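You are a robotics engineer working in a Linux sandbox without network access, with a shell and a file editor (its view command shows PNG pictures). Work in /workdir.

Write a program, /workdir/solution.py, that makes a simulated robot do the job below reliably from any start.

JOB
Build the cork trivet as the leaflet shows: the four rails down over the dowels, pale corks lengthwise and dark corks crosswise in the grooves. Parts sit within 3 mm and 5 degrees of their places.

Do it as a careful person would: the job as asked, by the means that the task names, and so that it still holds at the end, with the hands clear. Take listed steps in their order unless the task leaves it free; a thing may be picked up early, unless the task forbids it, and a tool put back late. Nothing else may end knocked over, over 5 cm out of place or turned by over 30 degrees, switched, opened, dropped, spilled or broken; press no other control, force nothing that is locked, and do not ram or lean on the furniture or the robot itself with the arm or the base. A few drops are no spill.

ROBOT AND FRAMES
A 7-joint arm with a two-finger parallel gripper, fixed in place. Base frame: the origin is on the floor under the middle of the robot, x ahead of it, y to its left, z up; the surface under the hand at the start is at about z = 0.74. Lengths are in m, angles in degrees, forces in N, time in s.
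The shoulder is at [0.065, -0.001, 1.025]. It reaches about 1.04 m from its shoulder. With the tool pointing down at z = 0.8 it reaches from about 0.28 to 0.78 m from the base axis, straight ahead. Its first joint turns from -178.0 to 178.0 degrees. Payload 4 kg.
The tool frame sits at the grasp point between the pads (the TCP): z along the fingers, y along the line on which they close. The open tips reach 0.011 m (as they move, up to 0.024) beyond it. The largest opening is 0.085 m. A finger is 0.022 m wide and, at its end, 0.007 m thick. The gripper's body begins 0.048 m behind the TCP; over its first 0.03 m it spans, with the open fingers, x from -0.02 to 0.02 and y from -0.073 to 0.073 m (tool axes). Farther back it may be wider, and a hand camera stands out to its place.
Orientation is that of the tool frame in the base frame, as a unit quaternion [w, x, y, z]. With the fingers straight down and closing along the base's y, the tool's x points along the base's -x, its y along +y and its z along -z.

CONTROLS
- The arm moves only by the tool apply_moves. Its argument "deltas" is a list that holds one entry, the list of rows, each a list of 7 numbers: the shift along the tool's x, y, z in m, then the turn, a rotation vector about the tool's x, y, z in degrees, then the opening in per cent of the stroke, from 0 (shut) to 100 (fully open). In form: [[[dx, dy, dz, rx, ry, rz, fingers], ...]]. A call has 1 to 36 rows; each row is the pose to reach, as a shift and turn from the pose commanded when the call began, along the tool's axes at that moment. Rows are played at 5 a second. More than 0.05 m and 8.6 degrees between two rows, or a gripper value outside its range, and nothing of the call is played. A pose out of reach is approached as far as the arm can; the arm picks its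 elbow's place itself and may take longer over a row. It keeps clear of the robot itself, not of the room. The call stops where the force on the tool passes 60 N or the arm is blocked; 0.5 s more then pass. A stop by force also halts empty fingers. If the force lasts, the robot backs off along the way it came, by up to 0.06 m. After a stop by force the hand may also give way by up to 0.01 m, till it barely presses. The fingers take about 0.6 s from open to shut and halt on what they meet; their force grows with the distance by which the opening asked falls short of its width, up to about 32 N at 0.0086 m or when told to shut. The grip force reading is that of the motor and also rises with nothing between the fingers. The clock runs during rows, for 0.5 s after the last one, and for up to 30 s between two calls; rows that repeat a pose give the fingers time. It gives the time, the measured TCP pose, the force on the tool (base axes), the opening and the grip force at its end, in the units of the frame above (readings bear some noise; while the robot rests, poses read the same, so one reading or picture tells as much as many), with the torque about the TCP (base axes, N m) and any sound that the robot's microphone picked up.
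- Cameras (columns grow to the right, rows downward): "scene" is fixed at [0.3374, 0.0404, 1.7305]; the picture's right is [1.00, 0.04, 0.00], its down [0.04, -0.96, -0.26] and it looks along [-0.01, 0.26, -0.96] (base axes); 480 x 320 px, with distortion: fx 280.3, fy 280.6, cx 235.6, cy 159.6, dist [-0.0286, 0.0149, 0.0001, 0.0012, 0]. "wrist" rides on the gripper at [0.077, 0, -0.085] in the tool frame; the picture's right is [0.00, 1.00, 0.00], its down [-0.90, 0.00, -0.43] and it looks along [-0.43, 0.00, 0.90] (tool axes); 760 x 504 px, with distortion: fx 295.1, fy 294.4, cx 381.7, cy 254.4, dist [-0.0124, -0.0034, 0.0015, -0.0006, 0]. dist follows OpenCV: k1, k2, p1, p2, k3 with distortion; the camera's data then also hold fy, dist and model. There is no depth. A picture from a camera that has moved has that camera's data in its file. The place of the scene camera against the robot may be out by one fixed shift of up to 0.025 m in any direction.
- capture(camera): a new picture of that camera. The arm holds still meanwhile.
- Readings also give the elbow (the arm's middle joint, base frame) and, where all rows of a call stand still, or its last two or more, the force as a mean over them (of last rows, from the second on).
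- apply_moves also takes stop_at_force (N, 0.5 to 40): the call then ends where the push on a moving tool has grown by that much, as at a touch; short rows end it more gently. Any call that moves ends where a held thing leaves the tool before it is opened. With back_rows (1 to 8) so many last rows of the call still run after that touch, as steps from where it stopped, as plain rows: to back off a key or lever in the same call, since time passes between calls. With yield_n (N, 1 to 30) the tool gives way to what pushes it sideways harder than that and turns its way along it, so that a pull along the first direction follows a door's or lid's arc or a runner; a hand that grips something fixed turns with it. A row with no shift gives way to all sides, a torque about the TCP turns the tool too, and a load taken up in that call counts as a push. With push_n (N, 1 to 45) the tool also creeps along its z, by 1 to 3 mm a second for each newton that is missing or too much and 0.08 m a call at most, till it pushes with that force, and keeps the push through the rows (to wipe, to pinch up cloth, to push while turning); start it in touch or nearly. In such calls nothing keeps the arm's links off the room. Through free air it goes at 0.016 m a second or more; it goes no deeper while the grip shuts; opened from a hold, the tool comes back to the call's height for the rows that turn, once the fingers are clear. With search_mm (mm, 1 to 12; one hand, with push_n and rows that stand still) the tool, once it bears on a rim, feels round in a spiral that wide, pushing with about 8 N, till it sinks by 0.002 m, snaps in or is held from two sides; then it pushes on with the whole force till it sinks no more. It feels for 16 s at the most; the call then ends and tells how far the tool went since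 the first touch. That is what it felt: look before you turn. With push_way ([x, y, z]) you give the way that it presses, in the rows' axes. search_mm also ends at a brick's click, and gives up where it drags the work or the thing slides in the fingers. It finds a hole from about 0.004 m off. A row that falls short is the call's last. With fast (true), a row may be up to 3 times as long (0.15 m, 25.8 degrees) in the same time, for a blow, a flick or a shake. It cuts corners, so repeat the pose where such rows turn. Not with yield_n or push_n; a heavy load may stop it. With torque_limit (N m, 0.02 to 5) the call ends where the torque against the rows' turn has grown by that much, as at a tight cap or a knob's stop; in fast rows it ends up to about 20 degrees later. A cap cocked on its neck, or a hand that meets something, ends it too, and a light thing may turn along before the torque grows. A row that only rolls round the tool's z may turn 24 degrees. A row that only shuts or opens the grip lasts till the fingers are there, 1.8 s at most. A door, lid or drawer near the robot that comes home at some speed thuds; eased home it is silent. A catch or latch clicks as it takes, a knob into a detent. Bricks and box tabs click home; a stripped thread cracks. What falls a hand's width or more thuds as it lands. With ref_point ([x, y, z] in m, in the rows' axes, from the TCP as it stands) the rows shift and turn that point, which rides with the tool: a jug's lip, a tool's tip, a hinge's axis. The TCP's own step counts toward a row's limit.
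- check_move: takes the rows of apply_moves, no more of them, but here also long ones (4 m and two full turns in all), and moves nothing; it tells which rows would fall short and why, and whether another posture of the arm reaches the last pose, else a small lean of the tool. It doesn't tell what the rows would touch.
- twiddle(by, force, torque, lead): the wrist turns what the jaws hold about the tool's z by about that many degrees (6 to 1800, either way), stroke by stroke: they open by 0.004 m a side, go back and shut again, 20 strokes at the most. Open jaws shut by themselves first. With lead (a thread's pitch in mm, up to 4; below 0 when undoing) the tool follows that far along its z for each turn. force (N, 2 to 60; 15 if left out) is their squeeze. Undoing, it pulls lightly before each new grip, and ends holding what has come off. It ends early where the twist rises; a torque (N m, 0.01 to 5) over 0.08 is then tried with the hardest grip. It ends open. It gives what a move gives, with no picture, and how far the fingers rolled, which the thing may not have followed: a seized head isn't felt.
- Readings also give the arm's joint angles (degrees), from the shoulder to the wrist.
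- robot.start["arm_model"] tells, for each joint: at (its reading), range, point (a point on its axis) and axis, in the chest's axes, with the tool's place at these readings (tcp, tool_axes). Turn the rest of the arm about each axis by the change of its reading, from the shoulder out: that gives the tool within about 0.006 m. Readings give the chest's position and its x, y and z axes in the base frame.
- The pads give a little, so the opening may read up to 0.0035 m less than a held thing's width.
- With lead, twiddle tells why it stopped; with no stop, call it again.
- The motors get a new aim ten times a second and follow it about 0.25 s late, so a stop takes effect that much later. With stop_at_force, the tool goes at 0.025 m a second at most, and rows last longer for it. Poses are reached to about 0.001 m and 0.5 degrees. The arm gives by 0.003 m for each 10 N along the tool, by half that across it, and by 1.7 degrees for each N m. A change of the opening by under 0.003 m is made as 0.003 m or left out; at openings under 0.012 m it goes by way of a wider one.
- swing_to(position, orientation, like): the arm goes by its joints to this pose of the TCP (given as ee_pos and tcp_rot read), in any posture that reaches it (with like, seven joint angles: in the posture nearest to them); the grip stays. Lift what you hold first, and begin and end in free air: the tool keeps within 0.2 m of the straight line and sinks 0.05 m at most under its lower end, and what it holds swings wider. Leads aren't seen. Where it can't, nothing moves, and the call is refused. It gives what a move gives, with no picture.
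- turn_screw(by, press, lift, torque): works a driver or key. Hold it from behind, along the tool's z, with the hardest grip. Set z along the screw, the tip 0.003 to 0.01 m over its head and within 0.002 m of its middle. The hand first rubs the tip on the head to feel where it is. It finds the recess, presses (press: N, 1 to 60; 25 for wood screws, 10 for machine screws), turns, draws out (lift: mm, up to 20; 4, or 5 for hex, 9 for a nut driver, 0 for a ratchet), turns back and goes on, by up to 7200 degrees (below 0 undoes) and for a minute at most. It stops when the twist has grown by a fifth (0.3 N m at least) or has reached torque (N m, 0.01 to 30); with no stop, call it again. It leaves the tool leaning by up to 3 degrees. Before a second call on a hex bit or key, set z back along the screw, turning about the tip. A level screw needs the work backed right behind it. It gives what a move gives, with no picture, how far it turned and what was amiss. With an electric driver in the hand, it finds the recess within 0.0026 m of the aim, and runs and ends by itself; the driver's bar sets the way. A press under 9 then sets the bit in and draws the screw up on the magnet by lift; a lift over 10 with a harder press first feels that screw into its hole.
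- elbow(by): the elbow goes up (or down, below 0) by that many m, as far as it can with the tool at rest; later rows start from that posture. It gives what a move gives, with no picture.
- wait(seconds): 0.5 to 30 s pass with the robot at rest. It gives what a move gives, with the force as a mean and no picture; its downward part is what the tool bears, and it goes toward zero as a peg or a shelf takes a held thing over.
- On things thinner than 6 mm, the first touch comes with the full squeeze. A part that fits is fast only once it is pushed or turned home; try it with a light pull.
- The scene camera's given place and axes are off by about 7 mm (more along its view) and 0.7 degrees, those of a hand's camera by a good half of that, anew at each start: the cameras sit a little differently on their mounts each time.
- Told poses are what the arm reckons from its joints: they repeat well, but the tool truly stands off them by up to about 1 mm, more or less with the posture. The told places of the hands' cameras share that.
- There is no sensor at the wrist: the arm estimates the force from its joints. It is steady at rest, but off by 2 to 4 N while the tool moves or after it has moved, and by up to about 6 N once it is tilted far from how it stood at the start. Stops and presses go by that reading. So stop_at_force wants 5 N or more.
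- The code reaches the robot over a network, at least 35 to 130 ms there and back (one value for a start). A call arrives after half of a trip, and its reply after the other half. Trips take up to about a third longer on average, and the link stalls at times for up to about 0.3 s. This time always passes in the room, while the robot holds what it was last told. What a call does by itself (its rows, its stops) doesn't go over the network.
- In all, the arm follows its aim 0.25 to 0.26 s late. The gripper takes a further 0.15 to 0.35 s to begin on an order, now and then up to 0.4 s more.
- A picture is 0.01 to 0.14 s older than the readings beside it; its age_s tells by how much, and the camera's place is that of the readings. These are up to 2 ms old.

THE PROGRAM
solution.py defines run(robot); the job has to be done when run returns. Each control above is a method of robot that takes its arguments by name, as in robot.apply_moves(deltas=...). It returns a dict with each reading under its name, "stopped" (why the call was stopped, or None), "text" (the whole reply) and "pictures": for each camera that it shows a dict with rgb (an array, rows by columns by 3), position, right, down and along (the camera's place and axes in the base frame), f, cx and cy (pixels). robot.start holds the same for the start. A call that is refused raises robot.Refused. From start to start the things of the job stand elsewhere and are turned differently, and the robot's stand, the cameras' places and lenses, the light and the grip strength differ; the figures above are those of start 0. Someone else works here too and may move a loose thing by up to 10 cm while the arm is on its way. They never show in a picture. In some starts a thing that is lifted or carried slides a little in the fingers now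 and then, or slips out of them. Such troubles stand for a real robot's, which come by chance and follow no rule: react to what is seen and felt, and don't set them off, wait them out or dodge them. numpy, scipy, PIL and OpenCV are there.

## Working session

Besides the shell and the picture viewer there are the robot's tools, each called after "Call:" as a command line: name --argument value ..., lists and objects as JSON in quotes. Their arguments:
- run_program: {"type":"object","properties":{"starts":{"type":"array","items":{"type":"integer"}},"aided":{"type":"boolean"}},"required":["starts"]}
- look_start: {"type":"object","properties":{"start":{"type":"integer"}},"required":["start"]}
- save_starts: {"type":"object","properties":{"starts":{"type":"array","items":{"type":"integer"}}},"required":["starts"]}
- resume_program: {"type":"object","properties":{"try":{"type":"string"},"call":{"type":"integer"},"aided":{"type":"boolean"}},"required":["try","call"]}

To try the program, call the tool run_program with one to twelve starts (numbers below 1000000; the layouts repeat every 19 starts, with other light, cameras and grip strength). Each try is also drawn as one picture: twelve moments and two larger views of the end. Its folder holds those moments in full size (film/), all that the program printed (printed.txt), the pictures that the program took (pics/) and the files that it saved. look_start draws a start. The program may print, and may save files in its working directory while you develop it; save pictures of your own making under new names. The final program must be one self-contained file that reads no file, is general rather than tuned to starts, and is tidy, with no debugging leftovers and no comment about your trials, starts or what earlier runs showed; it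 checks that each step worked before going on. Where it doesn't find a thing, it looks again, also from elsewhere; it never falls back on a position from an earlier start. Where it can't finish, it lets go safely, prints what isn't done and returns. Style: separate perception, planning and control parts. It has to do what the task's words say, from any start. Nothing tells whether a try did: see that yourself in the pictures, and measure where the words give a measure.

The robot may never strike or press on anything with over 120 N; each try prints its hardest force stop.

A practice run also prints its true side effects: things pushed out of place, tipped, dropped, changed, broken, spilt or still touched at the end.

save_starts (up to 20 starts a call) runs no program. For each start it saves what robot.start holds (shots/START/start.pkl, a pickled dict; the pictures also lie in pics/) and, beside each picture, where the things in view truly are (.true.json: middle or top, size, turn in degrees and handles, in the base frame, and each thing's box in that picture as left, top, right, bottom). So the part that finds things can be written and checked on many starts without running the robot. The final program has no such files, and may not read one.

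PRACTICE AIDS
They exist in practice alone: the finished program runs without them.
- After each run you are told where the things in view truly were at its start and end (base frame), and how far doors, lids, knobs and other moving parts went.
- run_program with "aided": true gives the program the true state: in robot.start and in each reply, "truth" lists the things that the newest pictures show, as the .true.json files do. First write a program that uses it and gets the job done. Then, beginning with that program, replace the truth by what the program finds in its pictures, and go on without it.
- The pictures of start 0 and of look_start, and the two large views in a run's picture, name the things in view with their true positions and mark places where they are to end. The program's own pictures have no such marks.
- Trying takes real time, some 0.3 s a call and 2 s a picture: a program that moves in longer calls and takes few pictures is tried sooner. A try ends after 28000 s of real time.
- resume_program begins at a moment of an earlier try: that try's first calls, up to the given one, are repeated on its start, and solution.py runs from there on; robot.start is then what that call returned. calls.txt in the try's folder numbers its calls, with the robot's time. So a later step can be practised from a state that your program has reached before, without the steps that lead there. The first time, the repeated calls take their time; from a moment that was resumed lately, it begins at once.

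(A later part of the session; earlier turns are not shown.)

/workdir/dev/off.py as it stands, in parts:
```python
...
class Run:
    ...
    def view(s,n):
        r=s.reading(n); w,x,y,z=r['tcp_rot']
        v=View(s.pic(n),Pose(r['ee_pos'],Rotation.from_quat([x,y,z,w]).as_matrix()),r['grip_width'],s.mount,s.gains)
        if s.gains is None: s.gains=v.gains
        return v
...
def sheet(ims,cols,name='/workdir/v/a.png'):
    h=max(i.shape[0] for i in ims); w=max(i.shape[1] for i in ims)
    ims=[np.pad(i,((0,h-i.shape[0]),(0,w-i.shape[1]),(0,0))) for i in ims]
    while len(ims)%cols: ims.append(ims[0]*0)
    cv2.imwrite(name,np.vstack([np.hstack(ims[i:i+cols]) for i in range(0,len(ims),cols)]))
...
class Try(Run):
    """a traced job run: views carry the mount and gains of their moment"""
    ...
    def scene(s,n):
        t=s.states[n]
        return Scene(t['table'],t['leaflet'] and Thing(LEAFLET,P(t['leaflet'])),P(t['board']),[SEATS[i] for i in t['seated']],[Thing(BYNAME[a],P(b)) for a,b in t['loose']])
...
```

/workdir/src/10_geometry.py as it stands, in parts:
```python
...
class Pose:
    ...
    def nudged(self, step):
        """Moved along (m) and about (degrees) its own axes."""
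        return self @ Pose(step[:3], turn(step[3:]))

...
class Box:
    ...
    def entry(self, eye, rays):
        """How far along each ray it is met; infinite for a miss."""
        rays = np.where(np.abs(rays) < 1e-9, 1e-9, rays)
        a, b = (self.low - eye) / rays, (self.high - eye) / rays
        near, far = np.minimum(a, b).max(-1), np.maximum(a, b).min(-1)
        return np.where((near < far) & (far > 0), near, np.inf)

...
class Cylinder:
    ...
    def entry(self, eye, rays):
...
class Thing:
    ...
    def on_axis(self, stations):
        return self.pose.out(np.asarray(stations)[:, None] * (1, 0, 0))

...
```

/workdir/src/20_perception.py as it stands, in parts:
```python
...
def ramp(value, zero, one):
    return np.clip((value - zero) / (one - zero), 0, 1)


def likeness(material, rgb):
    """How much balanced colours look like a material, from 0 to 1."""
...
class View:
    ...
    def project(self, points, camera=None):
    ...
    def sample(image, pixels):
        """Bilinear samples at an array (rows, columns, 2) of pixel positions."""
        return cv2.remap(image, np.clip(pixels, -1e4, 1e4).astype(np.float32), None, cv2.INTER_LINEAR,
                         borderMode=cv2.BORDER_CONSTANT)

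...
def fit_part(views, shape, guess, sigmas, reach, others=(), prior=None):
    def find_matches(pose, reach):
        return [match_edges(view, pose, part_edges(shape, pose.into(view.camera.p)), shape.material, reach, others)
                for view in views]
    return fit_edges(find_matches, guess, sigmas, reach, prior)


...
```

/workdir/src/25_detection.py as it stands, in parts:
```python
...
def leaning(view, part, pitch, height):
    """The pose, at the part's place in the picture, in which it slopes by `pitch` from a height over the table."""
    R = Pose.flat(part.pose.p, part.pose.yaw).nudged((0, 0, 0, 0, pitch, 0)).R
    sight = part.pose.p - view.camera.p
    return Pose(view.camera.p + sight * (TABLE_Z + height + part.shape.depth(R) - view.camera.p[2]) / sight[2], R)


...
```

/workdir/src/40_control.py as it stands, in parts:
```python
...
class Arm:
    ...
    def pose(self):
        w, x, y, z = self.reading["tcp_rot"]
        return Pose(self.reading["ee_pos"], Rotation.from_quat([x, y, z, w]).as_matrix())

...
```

```bash
cat /tmp/a.txt /tmp/b.txt | paste - -
```

```text
010 39 long  mis 0 0.049 +0.072 sup 0 0.97 +0.29 z-0.2 	010 57 long  mis 0 0.052 +0.075 sup 0 0.99 +0.25 z0.0 
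010 75 short mis 0 0.091 +0.003 sup 0 0.98 +0.13 z-0.4 	010 93 short mis 0 0.074 +0.010 sup 0 0.98 +0.14 z-0.1 
012 42 long  mis 0 0.045 +0.069 sup 0 1.00 +0.31 z-0.9 	012 78 long  mis 0 0.057 +0.070 sup 0 0.97 +0.29 z-0.5 
012 166 short mis 2 0.103 +0.003 sup 0 0.81 -0.18 z-0.2 <<<	012 177 short mis 0 0.077 +0.001 sup 0 1.00 +0.15 z-1.2 
012 201 short mis 2 0.102 +0.006 sup 0 0.82 -0.12 z0.3 <<<	013 38 long  mis 0 0.049 +0.066 sup 0 0.99 +0.35 z-0.6 
013 64 long  mis 0 0.054 +0.067 sup 0 0.80 +0.09 z0.1 	013 83 long  mis 0 0.052 +0.067 sup 0 0.97 +0.37 z-1.1 
013 94 long  mis 0 0.058 +0.068 sup 0 0.76 +0.06 z0.5 	013 143 short mis 2 0.082 +0.003 sup 0 0.83 -0.17 z0.2 <<<
013 154 short mis 0 0.060 +0.003 sup 0 0.91 +0.05 z-0.6 	013 182 short mis 2 0.183 +0.045 sup 2 0.97 +0.29 z-0.9 
013 214 short mis 2 0.079 +0.008 sup 0 0.73 -0.20 z1.0 <<<	013 236 short mis 2 0.044 +0.062 sup 2 0.98 +0.34 z-0.7 
013 268 short mis 2 0.045 +0.061 sup 2 0.97 +0.32 z-0.8 	013 302 short mis 2 0.058 +0.054 sup 2 0.70 +0.04 z0.5 
013 337 short mis 2 0.049 +0.075 sup 2 0.99 +0.45 z-0.3 	013 375 short mis 2 0.064 +0.055 sup 2 0.76 +0.15 z0.2 
013 410 short mis 2 0.047 +0.061 sup 2 0.99 +0.32 z-0.7 	019 40 long  mis 0 0.056 +0.059 sup 0 0.67 +0.08 z1.6 
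019 121 long  mis 0 0.040 +0.069 sup 0 0.96 +0.34 z-1.0 	019 132 long  mis 0 0.043 +0.073 sup 0 0.99 +0.30 z-0.5 
019 153 short mis 2 0.079 +0.001 sup 0 0.88 -0.11 z0.3 <<<	019 164 short mis 0 0.082 +0.004 sup 0 0.97 +0.19 z-0.7 
019 192 short mis 2 0.075 +0.001 sup 0 0.83 -0.11 z0.6 <<<	019 211 short mis 3 0.046 +0.100 sup 3 0.84 +0.47 z-0.8 
019 222 short mis 0 0.084 +0.001 sup 0 0.92 +0.09 z-0.8 	019 248 short mis 1 0.047 +0.103 sup 1 0.89 +0.51 z-0.9 
019 261 short mis 0 0.072 +0.010 sup 0 0.98 +0.15 z-0.8 	013 72 long  mis 0 0.068 +0.053 sup 1 0.52 -0.04 z1.2 <<<
013 116 long  mis 0 0.036 +0.072 sup 0 0.95 +0.28 z-1.0 	013 127 long  mis 0 0.050 +0.069 sup 0 0.95 +0.26 z-0.5 
013 169 long  mis 1 0.042 +0.097 sup 1 0.99 +0.59 z-1.0 	013 203 long  mis 1 0.042 +0.093 sup 1 0.99 +0.50 z-0.8 
013 235 long  mis 1 0.049 +0.102 sup 1 0.91 +0.41 z-0.8 	013 269 long  mis 1 0.057 +0.084 sup 1 0.86 +0.45 z-0.8 
013 303 long  mis 1 0.048 +0.087 sup 1 0.86 +0.45 z-0.8 	018 63 long  mis 0 0.058 +0.068 sup 0 0.99 +0.29 z-0.1 
018 76 long  mis 1 0.056 +0.093 sup 1 0.98 +0.57 z-0.6 	018 89 long  mis 0 0.077 +0.028 sup 0 0.95 +0.16 z1.9 
018 102 long  mis 1 0.073 +0.067 sup 1 0.98 +0.57 z-0.4 	018 115 long  mis 0 0.050 +0.069 sup 0 0.99 +0.30 z0.1 
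018 140 long  mis 3 0.061 +0.088 sup 3 0.93 +0.57 z-0.2 	018 153 long  mis 0 0.051 +0.069 sup 0 0.99 +0.31 z-0.4 
018 166 short mis 0 0.084 +0.003 sup 0 0.98 +0.13 z-0.2 	018 179 short mis 1 0.058 +0.090 sup 1 0.87 +0.44 z-0.6 
018 192 short mis 2 0.046 +0.061 sup 2 1.00 +0.33 z-0.6 	018 205 short mis 1 0.052 +0.092 sup 1 0.86 +0.44 z-0.5 
018 218 short mis 2 0.083 +0.003 sup 0 0.83 -0.16 z0.4 <<<	018 231 short mis 1 0.054 +0.093 sup 1 0.87 +0.44 z-0.5 
018 244 short mis 2 0.043 +0.061 sup 2 0.98 +0.32 z-0.3 	019 38 long  mis 0 0.043 +0.069 sup 0 0.97 +0.22 z-0.5 
019 67 long  mis 3 0.075 +0.074 sup 3 0.70 +0.29 z0.8 	019 80 long  mis 0 0.066 +0.053 sup 3 0.70 -0.11 z1.2 <<<
019 91 long  mis 1 0.076 +0.078 sup 1 0.73 +0.38 z0.8 	019 104 long  mis 0 0.046 +0.070 sup 0 0.97 +0.26 z-0.7 
019 148 long  mis 0 0.073 +0.052 sup 0 0.59 +0.01 z1.5 	019 170 short mis 2 0.075 +0.002 sup 0 0.88 -0.08 z0.2 <<<
019 194 short mis 0 0.079 +0.003 sup 0 0.98 +0.13 z-0.5 	011 42 long  mis 0 0.052 +0.072 sup 0 1.00 +0.29 z-0.3 
011 61 long  mis 0 0.067 +0.070 sup 0 0.95 +0.16 z-0.3 	011 85 long  mis 0 0.063 +0.072 sup 0 0.92 +0.14 z-0.4 
011 103 short mis 0 0.083 +0.001 sup 0 0.98 +0.15 z-0.3 	011 123 short mis 2 0.091 +0.024 sup 0 0.79 -0.15 z0.6 <<<
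```

```bash
cd /workdir && python3 - <<'EOF'
exec(open('/workdir/dev/off.py').read())
ims=[]
for d,n in (('019_start3',153),('013_start2',214),('013_start2',236)):
    R=Try(d); v=R.view(n); sc=R.scene(n); part=min(sc.loose,key=lambda p:np.linalg.norm((p.pose.p-v.tool.p)[:2]))
    g=leaning(v,part,0,0); s=np.array([0.01, 0.01, 0.001, 0.1, 0.1, 5])
    fs=[fit_part([v],part.shape,g.nudged((0,0,0,roll,0,0)),s,0.006) for roll in(0,180)]
    ends=Thing(part.shape,max(fs,key=lambda f:f.support).pose).on_axis((-part.shape.hole_x,part.shape.hole_x))
    across = np.mgrid[-0.016:0.0161:0.001, -0.016:0.0161:0.001].reshape(2, -1).T @ v.camera.R[:, :2].T
    for e in ends:
        pts=e+across; rgb=v.sample(v.rgb,v.project(pts)[None])[0]; col=np.maximum(likeness("rail", rgb), ramp(rgb.max(-1), 35, 20))
        cov=[np.isfinite(Thing(part.shape,f.pose).entry(v.camera.p,pts-v.camera.p)) for f in fs]
        a=np.clip(rgb[:,::-1]*1.6,0,255).reshape(33,33,3).transpose(1,0,2); b=(np.stack([cov[0],col,cov[1]],-1)*255).reshape(33,33,3).transpose(1,0,2)
        ims.append(cv2.resize(np.vstack([a,b]).astype(np.uint8),None,fx=5,fy=5,interpolation=cv2.INTER_NEAREST))
sheet(ims,6)
EOF
```

```text
(no output)
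```

View /workdir/v/a.png

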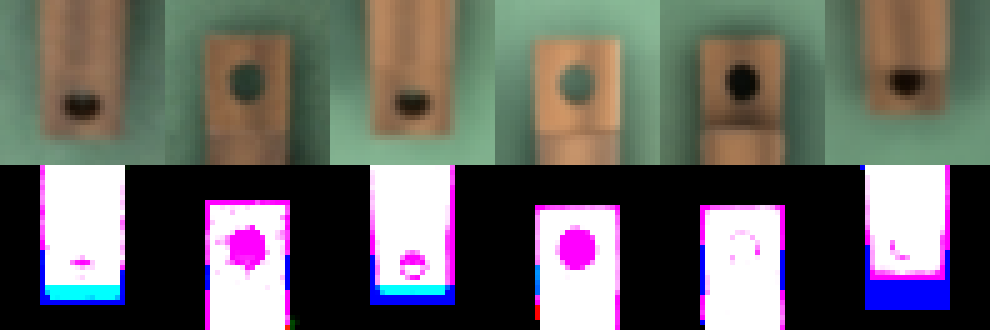

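```bash
cd /workdir && wc -l src/*.py && cat build.sh && cat src/00_head.py src/10_geometry.py
```

```text
   16 src/00_head.py
  340 src/10_geometry.py
  259 src/20_perception.py
  276 src/25_detection.py
  348 src/30_planning.py
  119 src/40_control.py
  341 src/50_job.py
 1699 total
#!/bin/bash
cd /workdir && cat src/*.py "$@" > solution.py && python3 -m py_compile solution.py && wc -l solution.py; rm -rf __pycache__
"""Builds the cork trivet in the leaflet's order: long rails, short rails, pale corks, dark corks.

Parts: geometry (frames and the shapes of the kit), perception (model fits in the hand camera's
pictures), planning (reach, clearance, grasps), control (arm moves) and the job itself.
Lengths are in metres, angles in degrees.
"""
import contextlib
import functools
import itertools
import math
from dataclasses import dataclass, field

import cv2
import numpy as np
from scipy.spatial.transform import Rotation


# ======================================================================================
# Geometry
# ======================================================================================

UP = np.array([0.0, 0.0, 1.0])
TABLE_Z = 0.74
SHOULDER = np.array([0.06, 0.0, 1.025])

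PITCH = 0.0554                   # of the squares that hold two grooves each
RIB = 0.003
PLATE_HALF = (0.1014, 0.0737)
PLATE_EDGE, PLATE_TOP, RIB_TOP, DOWEL_TOP = 0.0065, 0.008, 0.0185, 0.024
RAIL_SIDE = 0.016
HOLE_RADIUS = 0.0035
CORK_RADIUS, CORK_LENGTH, CORK_CHAMFER = 0.012, 0.049, 0.0004


def unit(v):
    return v / np.maximum(np.linalg.norm(v, axis=-1, keepdims=True), 1e-12)


def wrap(angle, period=360.0):
    return (angle + period / 2) % period - period / 2


def bearing(v):
    return math.degrees(math.atan2(v[1], v[0]))


def direction(angle):
    return np.array([math.cos(math.radians(angle)), math.sin(math.radians(angle)), 0.0])


def turn(rotvec):
    return Rotation.from_rotvec(np.radians(rotvec)).as_matrix()


class Pose:
    """A rigid frame: p is its origin, the columns of R are its axes."""

    def __init__(self, p=(0, 0, 0), R=None):
        self.p = np.array(p, float)
        self.R = np.eye(3) if R is None else np.array(R, float)

    @staticmethod
    def flat(p, yaw):
        return Pose(p, turn((0, 0, yaw)))

    def __matmul__(self, other):
        return Pose(self.R @ other.p + self.p, self.R @ other.R)

    def inverse(self):
        return Pose(-self.R.T @ self.p, self.R.T)

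    def out(self, points):
        return np.asarray(points) @ self.R.T + self.p

    def into(self, points):
        return (np.asarray(points) - self.p) @ self.R

    def shifted(self, by):
        return Pose(self.p + by, self.R)

    def nudged(self, step):
        """Moved along (m) and about (degrees) its own axes."""
        return self @ Pose(step[:3], turn(step[3:]))

    def step_to(self, other):
        local = self.inverse() @ other
        return np.r_[local.p, Rotation.from_matrix(local.R).as_rotvec(degrees=True)]

    @property
    def yaw(self):
        return bearing(self.R[:, 0])


@dataclass
class Edges:
    """Points on edges, the way that each edge runs, and the way off the surface it bounds."""
    points: np.ndarray
    along: np.ndarray
    off: np.ndarray

    def __getitem__(self, keep):
        return Edges(self.points[keep], self.along[keep], self.off[keep])

    def __len__(self):
        return len(self.points)

    def beside(self, eye, by):
        """Points just off the surface, as the edges are seen from `eye`."""
        aside = unit(np.cross(self.points - eye, self.along))
        return self.points + by * aside * np.sign((aside * self.off).sum(1))[:, None]

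    @staticmethod
    def line(a, b, off, spacing=0.004, inset=0.002):
        a, b = np.array(a, float), np.array(b, float)
        length = np.linalg.norm(b - a)
        along = (b - a) / length
        at = np.linspace(inset, length - inset, max(2, int(length / spacing)))
        return Edges(a + at[:, None] * along, np.tile(along, (len(at), 1)),
                     np.tile(np.array(off, float), (len(at), 1)))

    @staticmethod
    def join(parts):
        return Edges(*(np.concatenate([getattr(e, name) for e in parts])
                       for name in ("points", "along", "off")))


class Box:
    def __init__(self, low, high):
        self.low, self.high = np.minimum(low, high), np.maximum(low, high)
        self.corners = np.array(list(itertools.product(*zip(self.low, self.high))))

    def distance(self, points):
        beyond = np.maximum(self.low - points, points - self.high)
        return np.linalg.norm(np.maximum(beyond, 0), axis=-1) + np.minimum(beyond.max(-1), 0)

    def entry(self, eye, rays):
        """How far along each ray it is met; infinite for a miss."""
        rays = np.where(np.abs(rays) < 1e-9, 1e-9, rays)
        a, b = (self.low - eye) / rays, (self.high - eye) / rays
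        near, far = np.minimum(a, b).max(-1), np.maximum(a, b).min(-1)
        return np.where((near < far) & (far > 0), near, np.inf)

    def skin(self, spacing):
        """Points all over its surface."""
        grid = np.stack(np.meshgrid(*(np.linspace(a, b, 1 + math.ceil((b - a) / spacing))
                                      for a, b in zip(self.low, self.high))), -1).reshape(-1, 3)
        return grid[self.distance(grid) > -1e-6]

    def outline(self, eye):
        parts, ends = [], (self.low, self.high)
        for k, side_i, side_j in itertools.product(range(3), (0, 1), (0, 1)):
            i, j = (k + 1) % 3, (k + 2) % 3
            a, b, off = self.low.copy(), self.high.copy(), np.zeros(3)
            a[i] = b[i] = ends[side_i][i]
            a[j] = b[j] = ends[side_j][j]
            off[i], off[j] = 2 * side_i - 1, 2 * side_j - 1
            facing = (eye - a) * off > 0
            if facing[i] != facing[j]:
                short = b[k] - a[k] < 0.02
                parts.append(Edges.line(a, b, unit(off), 0.002 if short else 0.004))
        return Edges.join(parts)


class Cylinder:
    """Centred on the origin, with its axis along x."""

    def __init__(self, radius, length):
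        self.radius, self.half = radius, length / 2
        angles = np.linspace(0, 2 * np.pi, 36, endpoint=False)
        self.spokes = np.c_[0 * angles, np.cos(angles), np.sin(angles)]
        self.corners = np.concatenate(
            [self.spokes * radius + (end, 0, 0) for end in (-self.half, self.half)])

    def distance(self, points):
        beyond = np.stack([np.abs(points[..., 0]) - self.half,
                           np.linalg.norm(points[..., 1:], axis=-1) - self.radius], -1)
        return np.linalg.norm(np.maximum(beyond, 0), axis=-1) + np.minimum(beyond.max(-1), 0)

    def skin(self, spacing):
        stations = np.linspace(-self.half, self.half, 1 + math.ceil(2 * self.half / spacing))
        return np.concatenate([self.spokes[::3] * self.radius + (x, 0, 0) for x in stations])

    def entry(self, eye, rays):
        rays = np.where(np.abs(rays) < 1e-9, 1e-9, rays)
        a, b = (rays[..., 1:] ** 2).sum(-1), rays[..., 1:] @ eye[1:]
        square = b * b - a * (eye[1:] @ eye[1:] - self.radius ** 2)
        root = np.sqrt(np.maximum(square, 0))
        cap_a, cap_b = (-self.half - eye[0]) / rays[..., 0], (self.half - eye[0]) / rays[..., 0]
        near = np.maximum((-b - root) / a, np.minimum(cap_a, cap_b))
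        far = np.minimum((-b + root) / a, np.maximum(cap_a, cap_b))
        return np.where((square > 0) & (near < far) & (far > 0), near, np.inf)

    def outline(self, eye):
        parts, axis = [], np.array([1.0, 0, 0])
        graze = math.acos(min(1.0, self.radius / max(np.linalg.norm(eye[1:]), 1e-9)))
        for angle in math.atan2(eye[2], eye[1]) + np.array([-graze, graze]):
            spoke = np.array([0, math.cos(angle), math.sin(angle)])
            parts.append(Edges.line(spoke * self.radius - axis * self.half,
                                    spoke * self.radius + axis * self.half, spoke, 0.002, 0.003))
        for end in (-1, 1):
            rim = self.spokes * self.radius + end * self.half * axis
            lit = ((eye - rim) * self.spokes).sum(1)
            keep = ((lit > 0) != (end * eye[0] > self.half)) & (np.abs(lit) > 0.3 * np.abs(lit).max())
            parts.append(Edges(rim, np.cross(axis, self.spokes), unit(self.spokes + end * axis))[keep])
        return Edges.join(parts)


class Shape:
    """A kind of thing, made of boxes and cylinders in its own frame (x along it, z up)."""

    def __init__(self, name, material, solids):
        self.name, self.material, self.solids = name, material, solids
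        self.corners = np.concatenate([solid.corners for solid in solids])
        self.skin = np.concatenate([solid.skin(0.008) for solid in solids])
        self.length, self.width = np.ptp(self.corners[:, :2], axis=0)

    def distance(self, points):
        return np.min([solid.distance(points) for solid in self.solids], axis=0)

    def entry(self, eye, rays):
        return np.min([solid.entry(eye, rays) for solid in self.solids], axis=0)

    def depth(self, R):
        """How far it reaches below its middle when it is turned by R."""
        return -(self.corners @ R[2]).min()

    def outline(self, eye):
        edges = Edges.join([solid.outline(eye) for solid in self.solids])
        if len(self.solids) == 1:
            return edges
        return edges[np.isinf(self.entry(eye, edges.beside(eye, 0.0004) - eye))]


def rail_shape(name, half_length, tab_side):
    """A square bar with half-lapped ends; tab_side is -1 for low tabs and 1 for high ones."""
    h = RAIL_SIDE / 2
    body = half_length - RAIL_SIDE
    shape = Shape(name, "rail", [Box((-half_length, -h, 0), (half_length, h, tab_side * h)),
                                 Box((-body, -h, 0), (body, h, -tab_side * h))])
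    shape.tab_side, shape.hole_x = tab_side, half_length - h
    return shape


LONG_RAIL = rail_shape("long rail", PLATE_HALF[0], -1)
SHORT_RAIL = rail_shape("short rail", PLATE_HALF[1], 1)
PALE_CORK = Shape("pale cork", "pale", [Cylinder(CORK_RADIUS, CORK_LENGTH - 2 * CORK_CHAMFER)])
DARK_CORK = Shape("dark cork", "dark", [Cylinder(CORK_RADIUS, CORK_LENGTH - 2 * CORK_CHAMFER)])
RAILS, CORKS = (LONG_RAIL, SHORT_RAIL), (PALE_CORK, DARK_CORK)
PARTS = RAILS + CORKS            # in the leaflet's order

WALL_HALF = (1.5 * PITCH + RIB / 2, PITCH + RIB / 2)
BOARD = Shape("board", "board", [
    Box((-PLATE_HALF[0], -PLATE_HALF[1], 0), (*PLATE_HALF, PLATE_EDGE)),
    Box((-WALL_HALF[0], -WALL_HALF[1], PLATE_EDGE), (*WALL_HALF, RIB_TOP))])
DOWELS = Shape("dowels", "board", [
    Box((x - 0.003, y - 0.003, 0), (x + 0.003, y + 0.003, DOWEL_TOP))
    for x in (-LONG_RAIL.hole_x, LONG_RAIL.hole_x) for y in (-SHORT_RAIL.hole_x, SHORT_RAIL.hole_x)])

LEAFLET_WIDTH, LEAFLET_LEAN = 0.42, 20.0
LEAFLET = Shape("leaflet", "paper", [       # x along its foot, z up its face, with a margin all round
    Box((-LEAFLET_WIDTH / 2 - 0.015, -0.008, -0.01), (LEAFLET_WIDTH / 2 + 0.015, 0.12, 0.295))])


@dataclass(eq=False)
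class Thing:
    shape: Shape
    pose: Pose

    def distance(self, points):
        return self.shape.distance(self.pose.into(points))

    def entry(self, eye, rays):
        return self.shape.entry(self.pose.into(eye), rays @ self.pose.R)

    @property
    def skin(self):
        return self.pose.out(self.shape.skin)

    def on_axis(self, stations):
        return self.pose.out(np.asarray(stations)[:, None] * (1, 0, 0))

    def is_explained(self, others, eye):
        """Whether much of it lies in other parts or, seen from `eye`, right along them: then it is none of its own."""
        core = self.on_axis(np.linspace(-0.5, 0.5, 11) * self.shape.length)
        covered = np.zeros(len(core), bool)
        for other in others:
            covered |= other.distance(core) < 0.003
            if abs(self.pose.R[:, 0] @ other.pose.R[:, 0]) > 0.97:
                seen = other.pose.into(eye + (core - eye) * (other.pose.p[2] - eye[2]) / (core - eye)[:, 2:])
                covered |= (np.abs(seen[:, :2]) < (other.shape.length / 2, other.shape.width / 3)).all(1)
        return covered.mean() > 0.4

    def lies_in(self, place):
        """Whether it is the right part for a place, within 5 degrees of it and, seen from above, within 3 mm."""
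        there = place.pose.inverse() @ self.pose
        right_way_up = self.shape in CORKS or there.R[2, 2] > 0.9
        return (self.shape is place.shape and right_way_up and np.linalg.norm(there.p[:2]) < 0.003
                and abs(there.R[0, 0]) > math.cos(math.radians(5)))


def trivet_seats():
    """The place of each part in the board's frame, in the leaflet's order."""
    rail_z = PLATE_TOP + RAIL_SIDE / 2
    seats = [Thing(LONG_RAIL, Pose((0, side * SHORT_RAIL.hole_x, rail_z))) for side in (-1, 1)]
    seats += [Thing(SHORT_RAIL, Pose.flat((side * LONG_RAIL.hole_x, 0, rail_z), 90)) for side in (-1, 1)]
    for shape, parity, yaw in ((PALE_CORK, 0, 0), (DARK_CORK, 1, 90)):
        for i, j, side in itertools.product(range(3), range(2), (-1, 1)):
            if (i + j) % 2 == parity:
                square = Pose.flat(((i - 1) * PITCH, (j - 0.5) * PITCH, PLATE_TOP + CORK_RADIUS), yaw)
                seats.append(Thing(shape, square @ Pose((0, side * PITCH / 4, 0))))
    return seats


SEATS = trivet_seats()
GROOVES = [seat for seat in SEATS if seat.shape in CORKS]
GROOVE_HALF = ((PITCH - RIB) / 2, (PITCH / 2 - RIB) / 2)


def rib_edges():
    """The rims of the twelve grooves, where the light rib tops end."""
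    parts, (a, b) = [], GROOVE_HALF
    for groove, side in itertools.product(GROOVES, (-1, 1)):
        rim = Pose((*groove.pose.p[:2], RIB_TOP), groove.pose.R)
        parts.append(Edges.line(*rim.out([(-a, side * b, 0), (a, side * b, 0)]), -side * rim.R[:, 1], 0.007, 0.005))
        parts.append(Edges.line(*rim.out([(side * a, -b, 0), (side * a, b, 0)]), -side * rim.R[:, 0], 0.007, 0.004))
    return Edges.join(parts)


RIB_EDGES = rib_edges()

CAMERA_AT = np.array([0.077, 0.0, -0.085])      # in the tool frame
SIGHT_SLANT = 11.5               # from the tool's z to the middle of the view that the fingers leave free
MAX_OPENING = 0.085
PAD_HALF, PAD_THICK = 0.011, 0.007


def tip_reach(opening):
    """How far the finger tips stand beyond the TCP: they swing out as they close."""
    return 0.024 - 0.057 * (1 - math.sqrt(1 - ((opening / 2 - 0.006) / 0.057) ** 2))


def finger_boxes(opening):
    """Pads and links of both fingers, in the tool frame."""
    tip, y = tip_reach(opening), opening / 2
    return [box for side in (-1, 1) for box in (
        Box((-PAD_HALF, side * y, tip - 0.038), (PAD_HALF, side * (y + PAD_THICK), tip)),
        Box((-0.008, side * y, tip - 0.05), (0.008, side * (y + 0.013), tip - 0.014)),
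        Box((-0.014, side * (y + 0.004), tip - 0.06), (0.014, side * (y + 0.032), tip - 0.036)),
        Box((-0.02, side * min(y + 0.004, 0.012), -0.08), (0.02, side * (0.058 + 0.35 * y), tip - 0.05)))]


PALM = Box((-0.02, -0.045, -0.08), (0.02, 0.045, -0.048))
HAND_BOXES = [PALM,
              Box((-0.06, -0.045, -0.15), (0.045, 0.045, -0.08)),
              Box((0.055, -0.02, -0.125), (0.11, 0.02, -0.072)),
              Box((-0.047, -0.05, -0.31), (0.085, 0.05, -0.13))]
```

```bash
cd /workdir && cat src/20_perception.py
```

```text
# ======================================================================================
# Perception
# ======================================================================================

TABLE_TINT = (-0.28, 0.20)       # ln(R/G) and ln(G/B) of the green table under neutral light


def ramp(value, zero, one):
    return np.clip((value - zero) / (one - zero), 0, 1)


def likeness(material, rgb):
    """How much balanced colours look like a material, from 0 to 1."""
    log = np.log(np.maximum(rgb, 0) + 4)
    red, yellow, light = log[..., 0] - log[..., 1], log[..., 1] - log[..., 2], rgb[..., 1]
    hue = red - yellow
    if material == "table":
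        return ramp(red, -0.08, -0.16) * ramp(yellow, 0.0, 0.08)
    if material == "paper":
        return ramp(np.abs(red) + np.abs(yellow), 0.2, 0.12) * ramp(light, 110, 140)
    wood = ramp(red, 0.03, 0.12) * ramp(yellow, 0.02, 0.1)
    if material == "wood":
        return wood
    if material == "board":
        return wood * ramp(hue, -0.05, -0.11)
    if material == "pale":
        return wood * ramp(yellow, 0.1, 0.18) * ramp(hue, -0.02, -0.08) * ramp(light, 45, 125)
    return wood * ramp(hue, -0.13, -0.06) * ramp(light, 160, 130)


class View:
    """A picture of the hand camera, with its colours balanced on the green table."""

    def __init__(self, picture, tool, opening, mount, gains=None):
        self.picture, self.tool, self.opening = picture, tool, opening
        u, _, vt = np.linalg.svd(np.stack([picture[k] for k in ("right", "down", "along")], 1))
        self.told = Pose(picture["position"], u @ vt)
        self.camera = self.told @ mount
        raw = np.asarray(picture["rgb"], np.float32)
        self.gains = self.balance(raw) if gains is None else gains
        self.rgb = cv2.GaussianBlur(raw * self.gains, (0, 0), 0.7)
        self.soft = cv2.GaussianBlur(self.rgb, (0, 0), 1.1)
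        self.height, self.width = raw.shape[:2]
        self.clear = self.hand_free()

    @staticmethod
    def balance(raw):
        soft = cv2.GaussianBlur(raw, (0, 0), 2)
        green = soft[(soft[..., 1] > 1.15 * soft[..., 0]) & (soft[..., 1] > 1.05 * soft[..., 2])]
        if len(green) < 5000:
            return np.ones(3, np.float32)
        wanted = 105 * np.exp([TABLE_TINT[0], 0, -TABLE_TINT[1]])
        return ((wanted - 4) / np.median(green, axis=0)).astype(np.float32)

    def hand_free(self):
        """1 where the hand does not hide the scene."""
        mask = np.ones((self.height, self.width), np.uint8)
        for box in finger_boxes(self.opening) + [PALM]:
            pixels = self.project(self.tool.out(box.corners))
            cv2.fillConvexPoly(mask, cv2.convexHull(np.clip(pixels, -5000, 5000).astype(np.int32)), 0)
        return cv2.erode(mask, np.ones((7, 7), np.uint8), borderValue=0).astype(np.float32)

    def project(self, points, camera=None):
        local = (camera or self.camera).into(points)
        depth = np.maximum(local[..., 2], 1e-3)
        x, y = local[..., 0] / depth, local[..., 1] / depth
        k1, k2, p1, p2, k3 = self.picture["dist"]
        r2 = np.minimum(x * x + y * y, 4.0)
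        radial = 1 + r2 * (k1 + r2 * (k2 + r2 * k3))
        far = x * x + y * y > 4.0
        xd = np.where(far, x, x * radial + 2 * p1 * x * y + p2 * (r2 + 2 * x * x))
        yd = np.where(far, y, y * radial + p1 * (r2 + 2 * y * y) + 2 * p2 * x * y)
        return np.stack([self.picture["f"] * xd + self.picture["cx"],
                         self.picture["fy"] * yd + self.picture["cy"]], -1)

    @staticmethod
    def sample(image, pixels):
        """Bilinear samples at an array (rows, columns, 2) of pixel positions."""
        return cv2.remap(image, np.clip(pixels, -1e4, 1e4).astype(np.float32), None, cv2.INTER_LINEAR,
                         borderMode=cv2.BORDER_CONSTANT)

    def sees(self, points, others=()):
        """Which points lie in the picture, hidden neither by the hand nor by other things."""
        seen = self.sample(self.clear, self.project(points)[None])[0] > 0.99
        for other in others:
            seen &= other.entry(self.camera.p, points - self.camera.p) > 0.995
        return seen


@dataclass
class Matches:
    """Model points paired with picture edges: pixels on these edges and their normals."""
    view: View
    points: np.ndarray
    pixels: np.ndarray
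    normals: np.ndarray
    lengthwise: np.ndarray      # for each edge point sought: whether it runs along the model's x
    found: np.ndarray           # and whether it was paired

    def misses(self, pose, camera=None):
        return ((self.view.project(pose.out(self.points), camera) - self.pixels) * self.normals).sum(1)


def match_edges(view, pose, edges, material, reach, others=()):
    """Looks across each visible edge, `reach` metres either way, for the place where the material ends."""
    if len(edges):
        end_on = np.abs((unit(edges.points - pose.into(view.camera.p)) * edges.along).sum(1)) > 0.9
        edges = edges[view.sees(pose.out(edges.points), others) & ~end_on]
    if len(edges) == 0:
        return Matches(view, edges.points, *np.zeros((2, 0, 2)), *np.zeros((2, 0), bool))
    pixels = view.project(pose.out(edges.points))
    along = unit(view.project(pose.out(edges.points + 1e-4 * edges.along)) - pixels)
    normals = along[:, ::-1] * (1, -1)
    outward = view.project(pose.out(edges.points + 1e-4 * edges.off)) - pixels
    normals *= np.where((normals * outward).sum(1) < 0, -1, 1)[:, None]
    span = max(2.0, reach * view.picture["f"] / np.linalg.norm(pose.out(edges.points.mean(0)) - view.camera.p))
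    count = int(2 * span) + 8
    offsets = np.arange(-count, count + 1) * 0.5
    grid = pixels[:, None] + offsets[None, :, None] * normals[:, None]
    profile = np.mean([view.sample(view.rgb, grid + k * along[:, None]) for k in (-2, -1, 0, 1, 2)], axis=0)

    def band(values, first, last):
        """Means over a stretch of the profile, given in half pixels from each candidate place."""
        return np.mean([values[:, 8 + k:values.shape[1] - 8 + k] for k in range(first, last + 1)], axis=0)

    change = band(profile, -2, -1) - band(profile, 1, 2)
    if material == "rib":
        strength = change[..., 0] + change[..., 1]
        score = ramp(strength, 0, 60) ** 0.5 * likeness("board", band(profile, -4, -2))
    else:
        contrast = np.stack([change.mean(-1), 1.5 * (change[..., 0] - change[..., 1]), change[..., 1] - change[..., 2]], -1)
        strength = np.linalg.norm(contrast, axis=-1)
        inside, outside = band(profile, -7, -3), band(profile, 3, 7)
        score = likeness(material, inside) * (1.0 - 0.75 * likeness(material, outside)) * ramp(strength, 1, 16) ** 0.7
    offsets = offsets[8:-8]
    peak = (strength >= np.roll(strength, 1, 1)) & (strength >= np.roll(strength, -1, 1))
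    peak[:, [0, -1]] = False
    score = score * peak * (view.sample(view.clear, grid)[:, 8:-8] > 0.99)
    best = np.clip((score * np.exp(-0.35 * (offsets / span) ** 2)).argmax(1), 1, len(offsets) - 2)
    rows = np.arange(len(best))
    before, at, after = (strength[rows, best + k] for k in (-1, 0, 1))
    shift = offsets[best] + 0.25 * np.clip((before - after) / np.minimum(before - 2 * at + after, -1e-6), -2, 2)
    found = score[rows, best] > 0.15
    return Matches(view, edges.points[found], (pixels + shift[:, None] * normals)[found], normals[found],
                   np.abs(edges.along[:, 0]) > 0.7, found)


def solve(misses, sigmas, scale, start=None, rounds=4):
    """Robust Gauss-Newton over parameters whose prior is zero with the given sigmas."""
    sigmas = np.asarray(sigmas, float)
    x = np.zeros(len(sigmas)) if start is None else start / sigmas
    probes = np.diag(np.minimum(1e-3, 1e-5 / sigmas))
    for _ in range(rounds):
        r = misses(x * sigmas)
        J = np.stack([(misses((x + probe) * sigmas) - r) / probe.sum() for probe in probes], 1)
        weighted = J.T / (scale ** 2 + r ** 2) * 0.25
        x = x - np.linalg.solve(weighted @ J + np.eye(len(x)), weighted @ r + x)
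    return x * sigmas


class Fit:
    """A pose with the shares of its visible edges, lengthwise and crosswise, that the pictures confirm."""

    def __init__(self, pose, matches):
        self.pose, self.matches = pose, matches
        sought = np.concatenate([m.lengthwise for m in matches])
        confirmed = np.concatenate([m.lengthwise[m.found][np.abs(m.misses(pose)) < 1.0] for m in matches])
        self.lengthwise, self.crosswise = ((confirmed == way).sum() / max(8, (sought == way).sum())
                                           for way in (True, False))
        if len(sought) >= 20 and not sought.any():      # seen end on
            self.lengthwise = self.crosswise
        self.support = math.sqrt(self.lengthwise * self.crosswise)


def fit_edges(find_matches, guess, sigmas, reach, prior=None):
    """Moves a guessed pose, by ever narrower searches, till its edges lie on those in the pictures."""
    prior, pose = prior or guess, guess
    reaches = [max(reach * 0.6 ** k, 0.001) for k in range(12) if k < 2 or reach * 0.6 ** (k - 2) > 0.001]
    for reach in reaches:
        matches = find_matches(pose, reach)
        if sum(len(m.points) for m in matches) < 12:
            break
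        pose = prior.nudged(solve(lambda step: np.concatenate([m.misses(prior.nudged(step)) for m in matches]),
                                  sigmas, max(0.5, reach * 300), prior.step_to(pose)))
    return Fit(pose, matches)


def part_edges(shape, eye):
    """A part's outline as seen from a point in its frame; for a rail, the rims of holes near enough to see too."""
    parts = [shape.outline(eye)]
    if shape in RAILS:
        angles = np.linspace(0, 2 * np.pi, 12, endpoint=False)
        spokes = np.c_[np.cos(angles), np.sin(angles), 0 * angles]
        faces = sorted((0, shape.tab_side * RAIL_SIDE / 2))
        for end in (-1, 1):
            middle = np.array([end * shape.hole_x, 0, faces[int(eye[2] > 0)]])
            distance = np.linalg.norm(eye - middle)
            if abs(eye[2]) > distance ** 2 / 0.3:
                rim = middle + spokes * HOLE_RADIUS
                parts.append(Edges(rim, np.cross(UP, spokes), -spokes)[shape.entry(eye, rim - eye) > 0.999])
    return Edges.join(parts)


def fit_part(views, shape, guess, sigmas, reach, others=(), prior=None):
    def find_matches(pose, reach):
        return [match_edges(view, pose, part_edges(shape, pose.into(view.camera.p)), shape.material, reach, others)
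                for view in views]
    return fit_edges(find_matches, guess, sigmas, reach, prior)


def board_edges(eye, seated):
    """The edges of the trivet as built so far, seen from a point in its frame, with the material that each bounds."""
    def outline(body):
        edges = body.shape.outline(body.pose.into(eye))
        return Edges(body.pose.out(edges.points), edges.along @ body.pose.R.T, edges.off @ body.pose.R.T)

    bodies = [Thing(BOARD, Pose())] + [seat for seat in seated if seat.shape in RAILS]
    corks = [seat for seat in seated if seat.shape in CORKS]
    frame = Edges.join([outline(body) for body in bodies])
    rays = frame.beside(eye, 0.0005) - eye
    groups = [("wood", frame[np.isinf(np.min([body.entry(eye, rays) for body in bodies], axis=0))])]
    unshaded = np.all([seat.distance(RIB_EDGES.points) > 0.006 for seat in seated], axis=0)
    groups.append(("rib", RIB_EDGES[unshaded] if seated else RIB_EDGES))
    for cork in corks:
        edges = outline(cork)
        groups.append((cork.shape.material, edges[np.abs(edges.along @ cork.pose.R[:, 0]) > 0.9][::3]))
    return groups


def fit_board(view, guess, sigmas, reach, seated=(), others=()):
    """Fits the trivet: by its outline first, then by the ribs and corks too, which look much alike."""
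    groups = board_edges(guess.into(view.camera.p), seated)
    hiding = [Thing(seat.shape, guess @ seat.pose) for seat in seated] + list(others)
    groups = [(material, edges[view.sees(guess.out(edges.points), hiding)]) for material, edges in groups if len(edges)]

    def find_matches(pose, reach):
        return [match_edges(view, pose, edges, material, reach) for material, edges in groups
                if material == "wood" or reach <= RIB]
    return fit_edges(find_matches, guess, sigmas, reach)


def calibrate(fits, board, mount):
    """From fits in views from all round: the camera's place on its mount, the board's pose, the worst miss."""
    matches = [m for fit in fits for m in fit.matches]
    level = Pose.flat((*board.p[:2], TABLE_Z), board.yaw)

    def misses(x):
        mounted, pose = Pose().nudged(x[:6]), level.nudged(x[6:])
        return np.concatenate([m.misses(pose, m.view.told @ mounted) for m in matches])

    sigmas = [0.01] * 3 + [1.0] * 3 + [0.05, 0.05, 0.0005, 1e-3, 1e-3, 10.0]
    x = np.r_[Pose().step_to(mount), np.zeros(6)]
    for scale in (5.0, 2.0, 0.7):
        x = solve(misses, sigmas, scale, x, 5)
    mount, board = Pose().nudged(x[:6]), level.nudged(x[6:])
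    return mount, board, max(
        np.median(np.abs(np.concatenate([m.misses(board, m.view.told @ mount) for m in fit.matches]))) for fit in fits)
```

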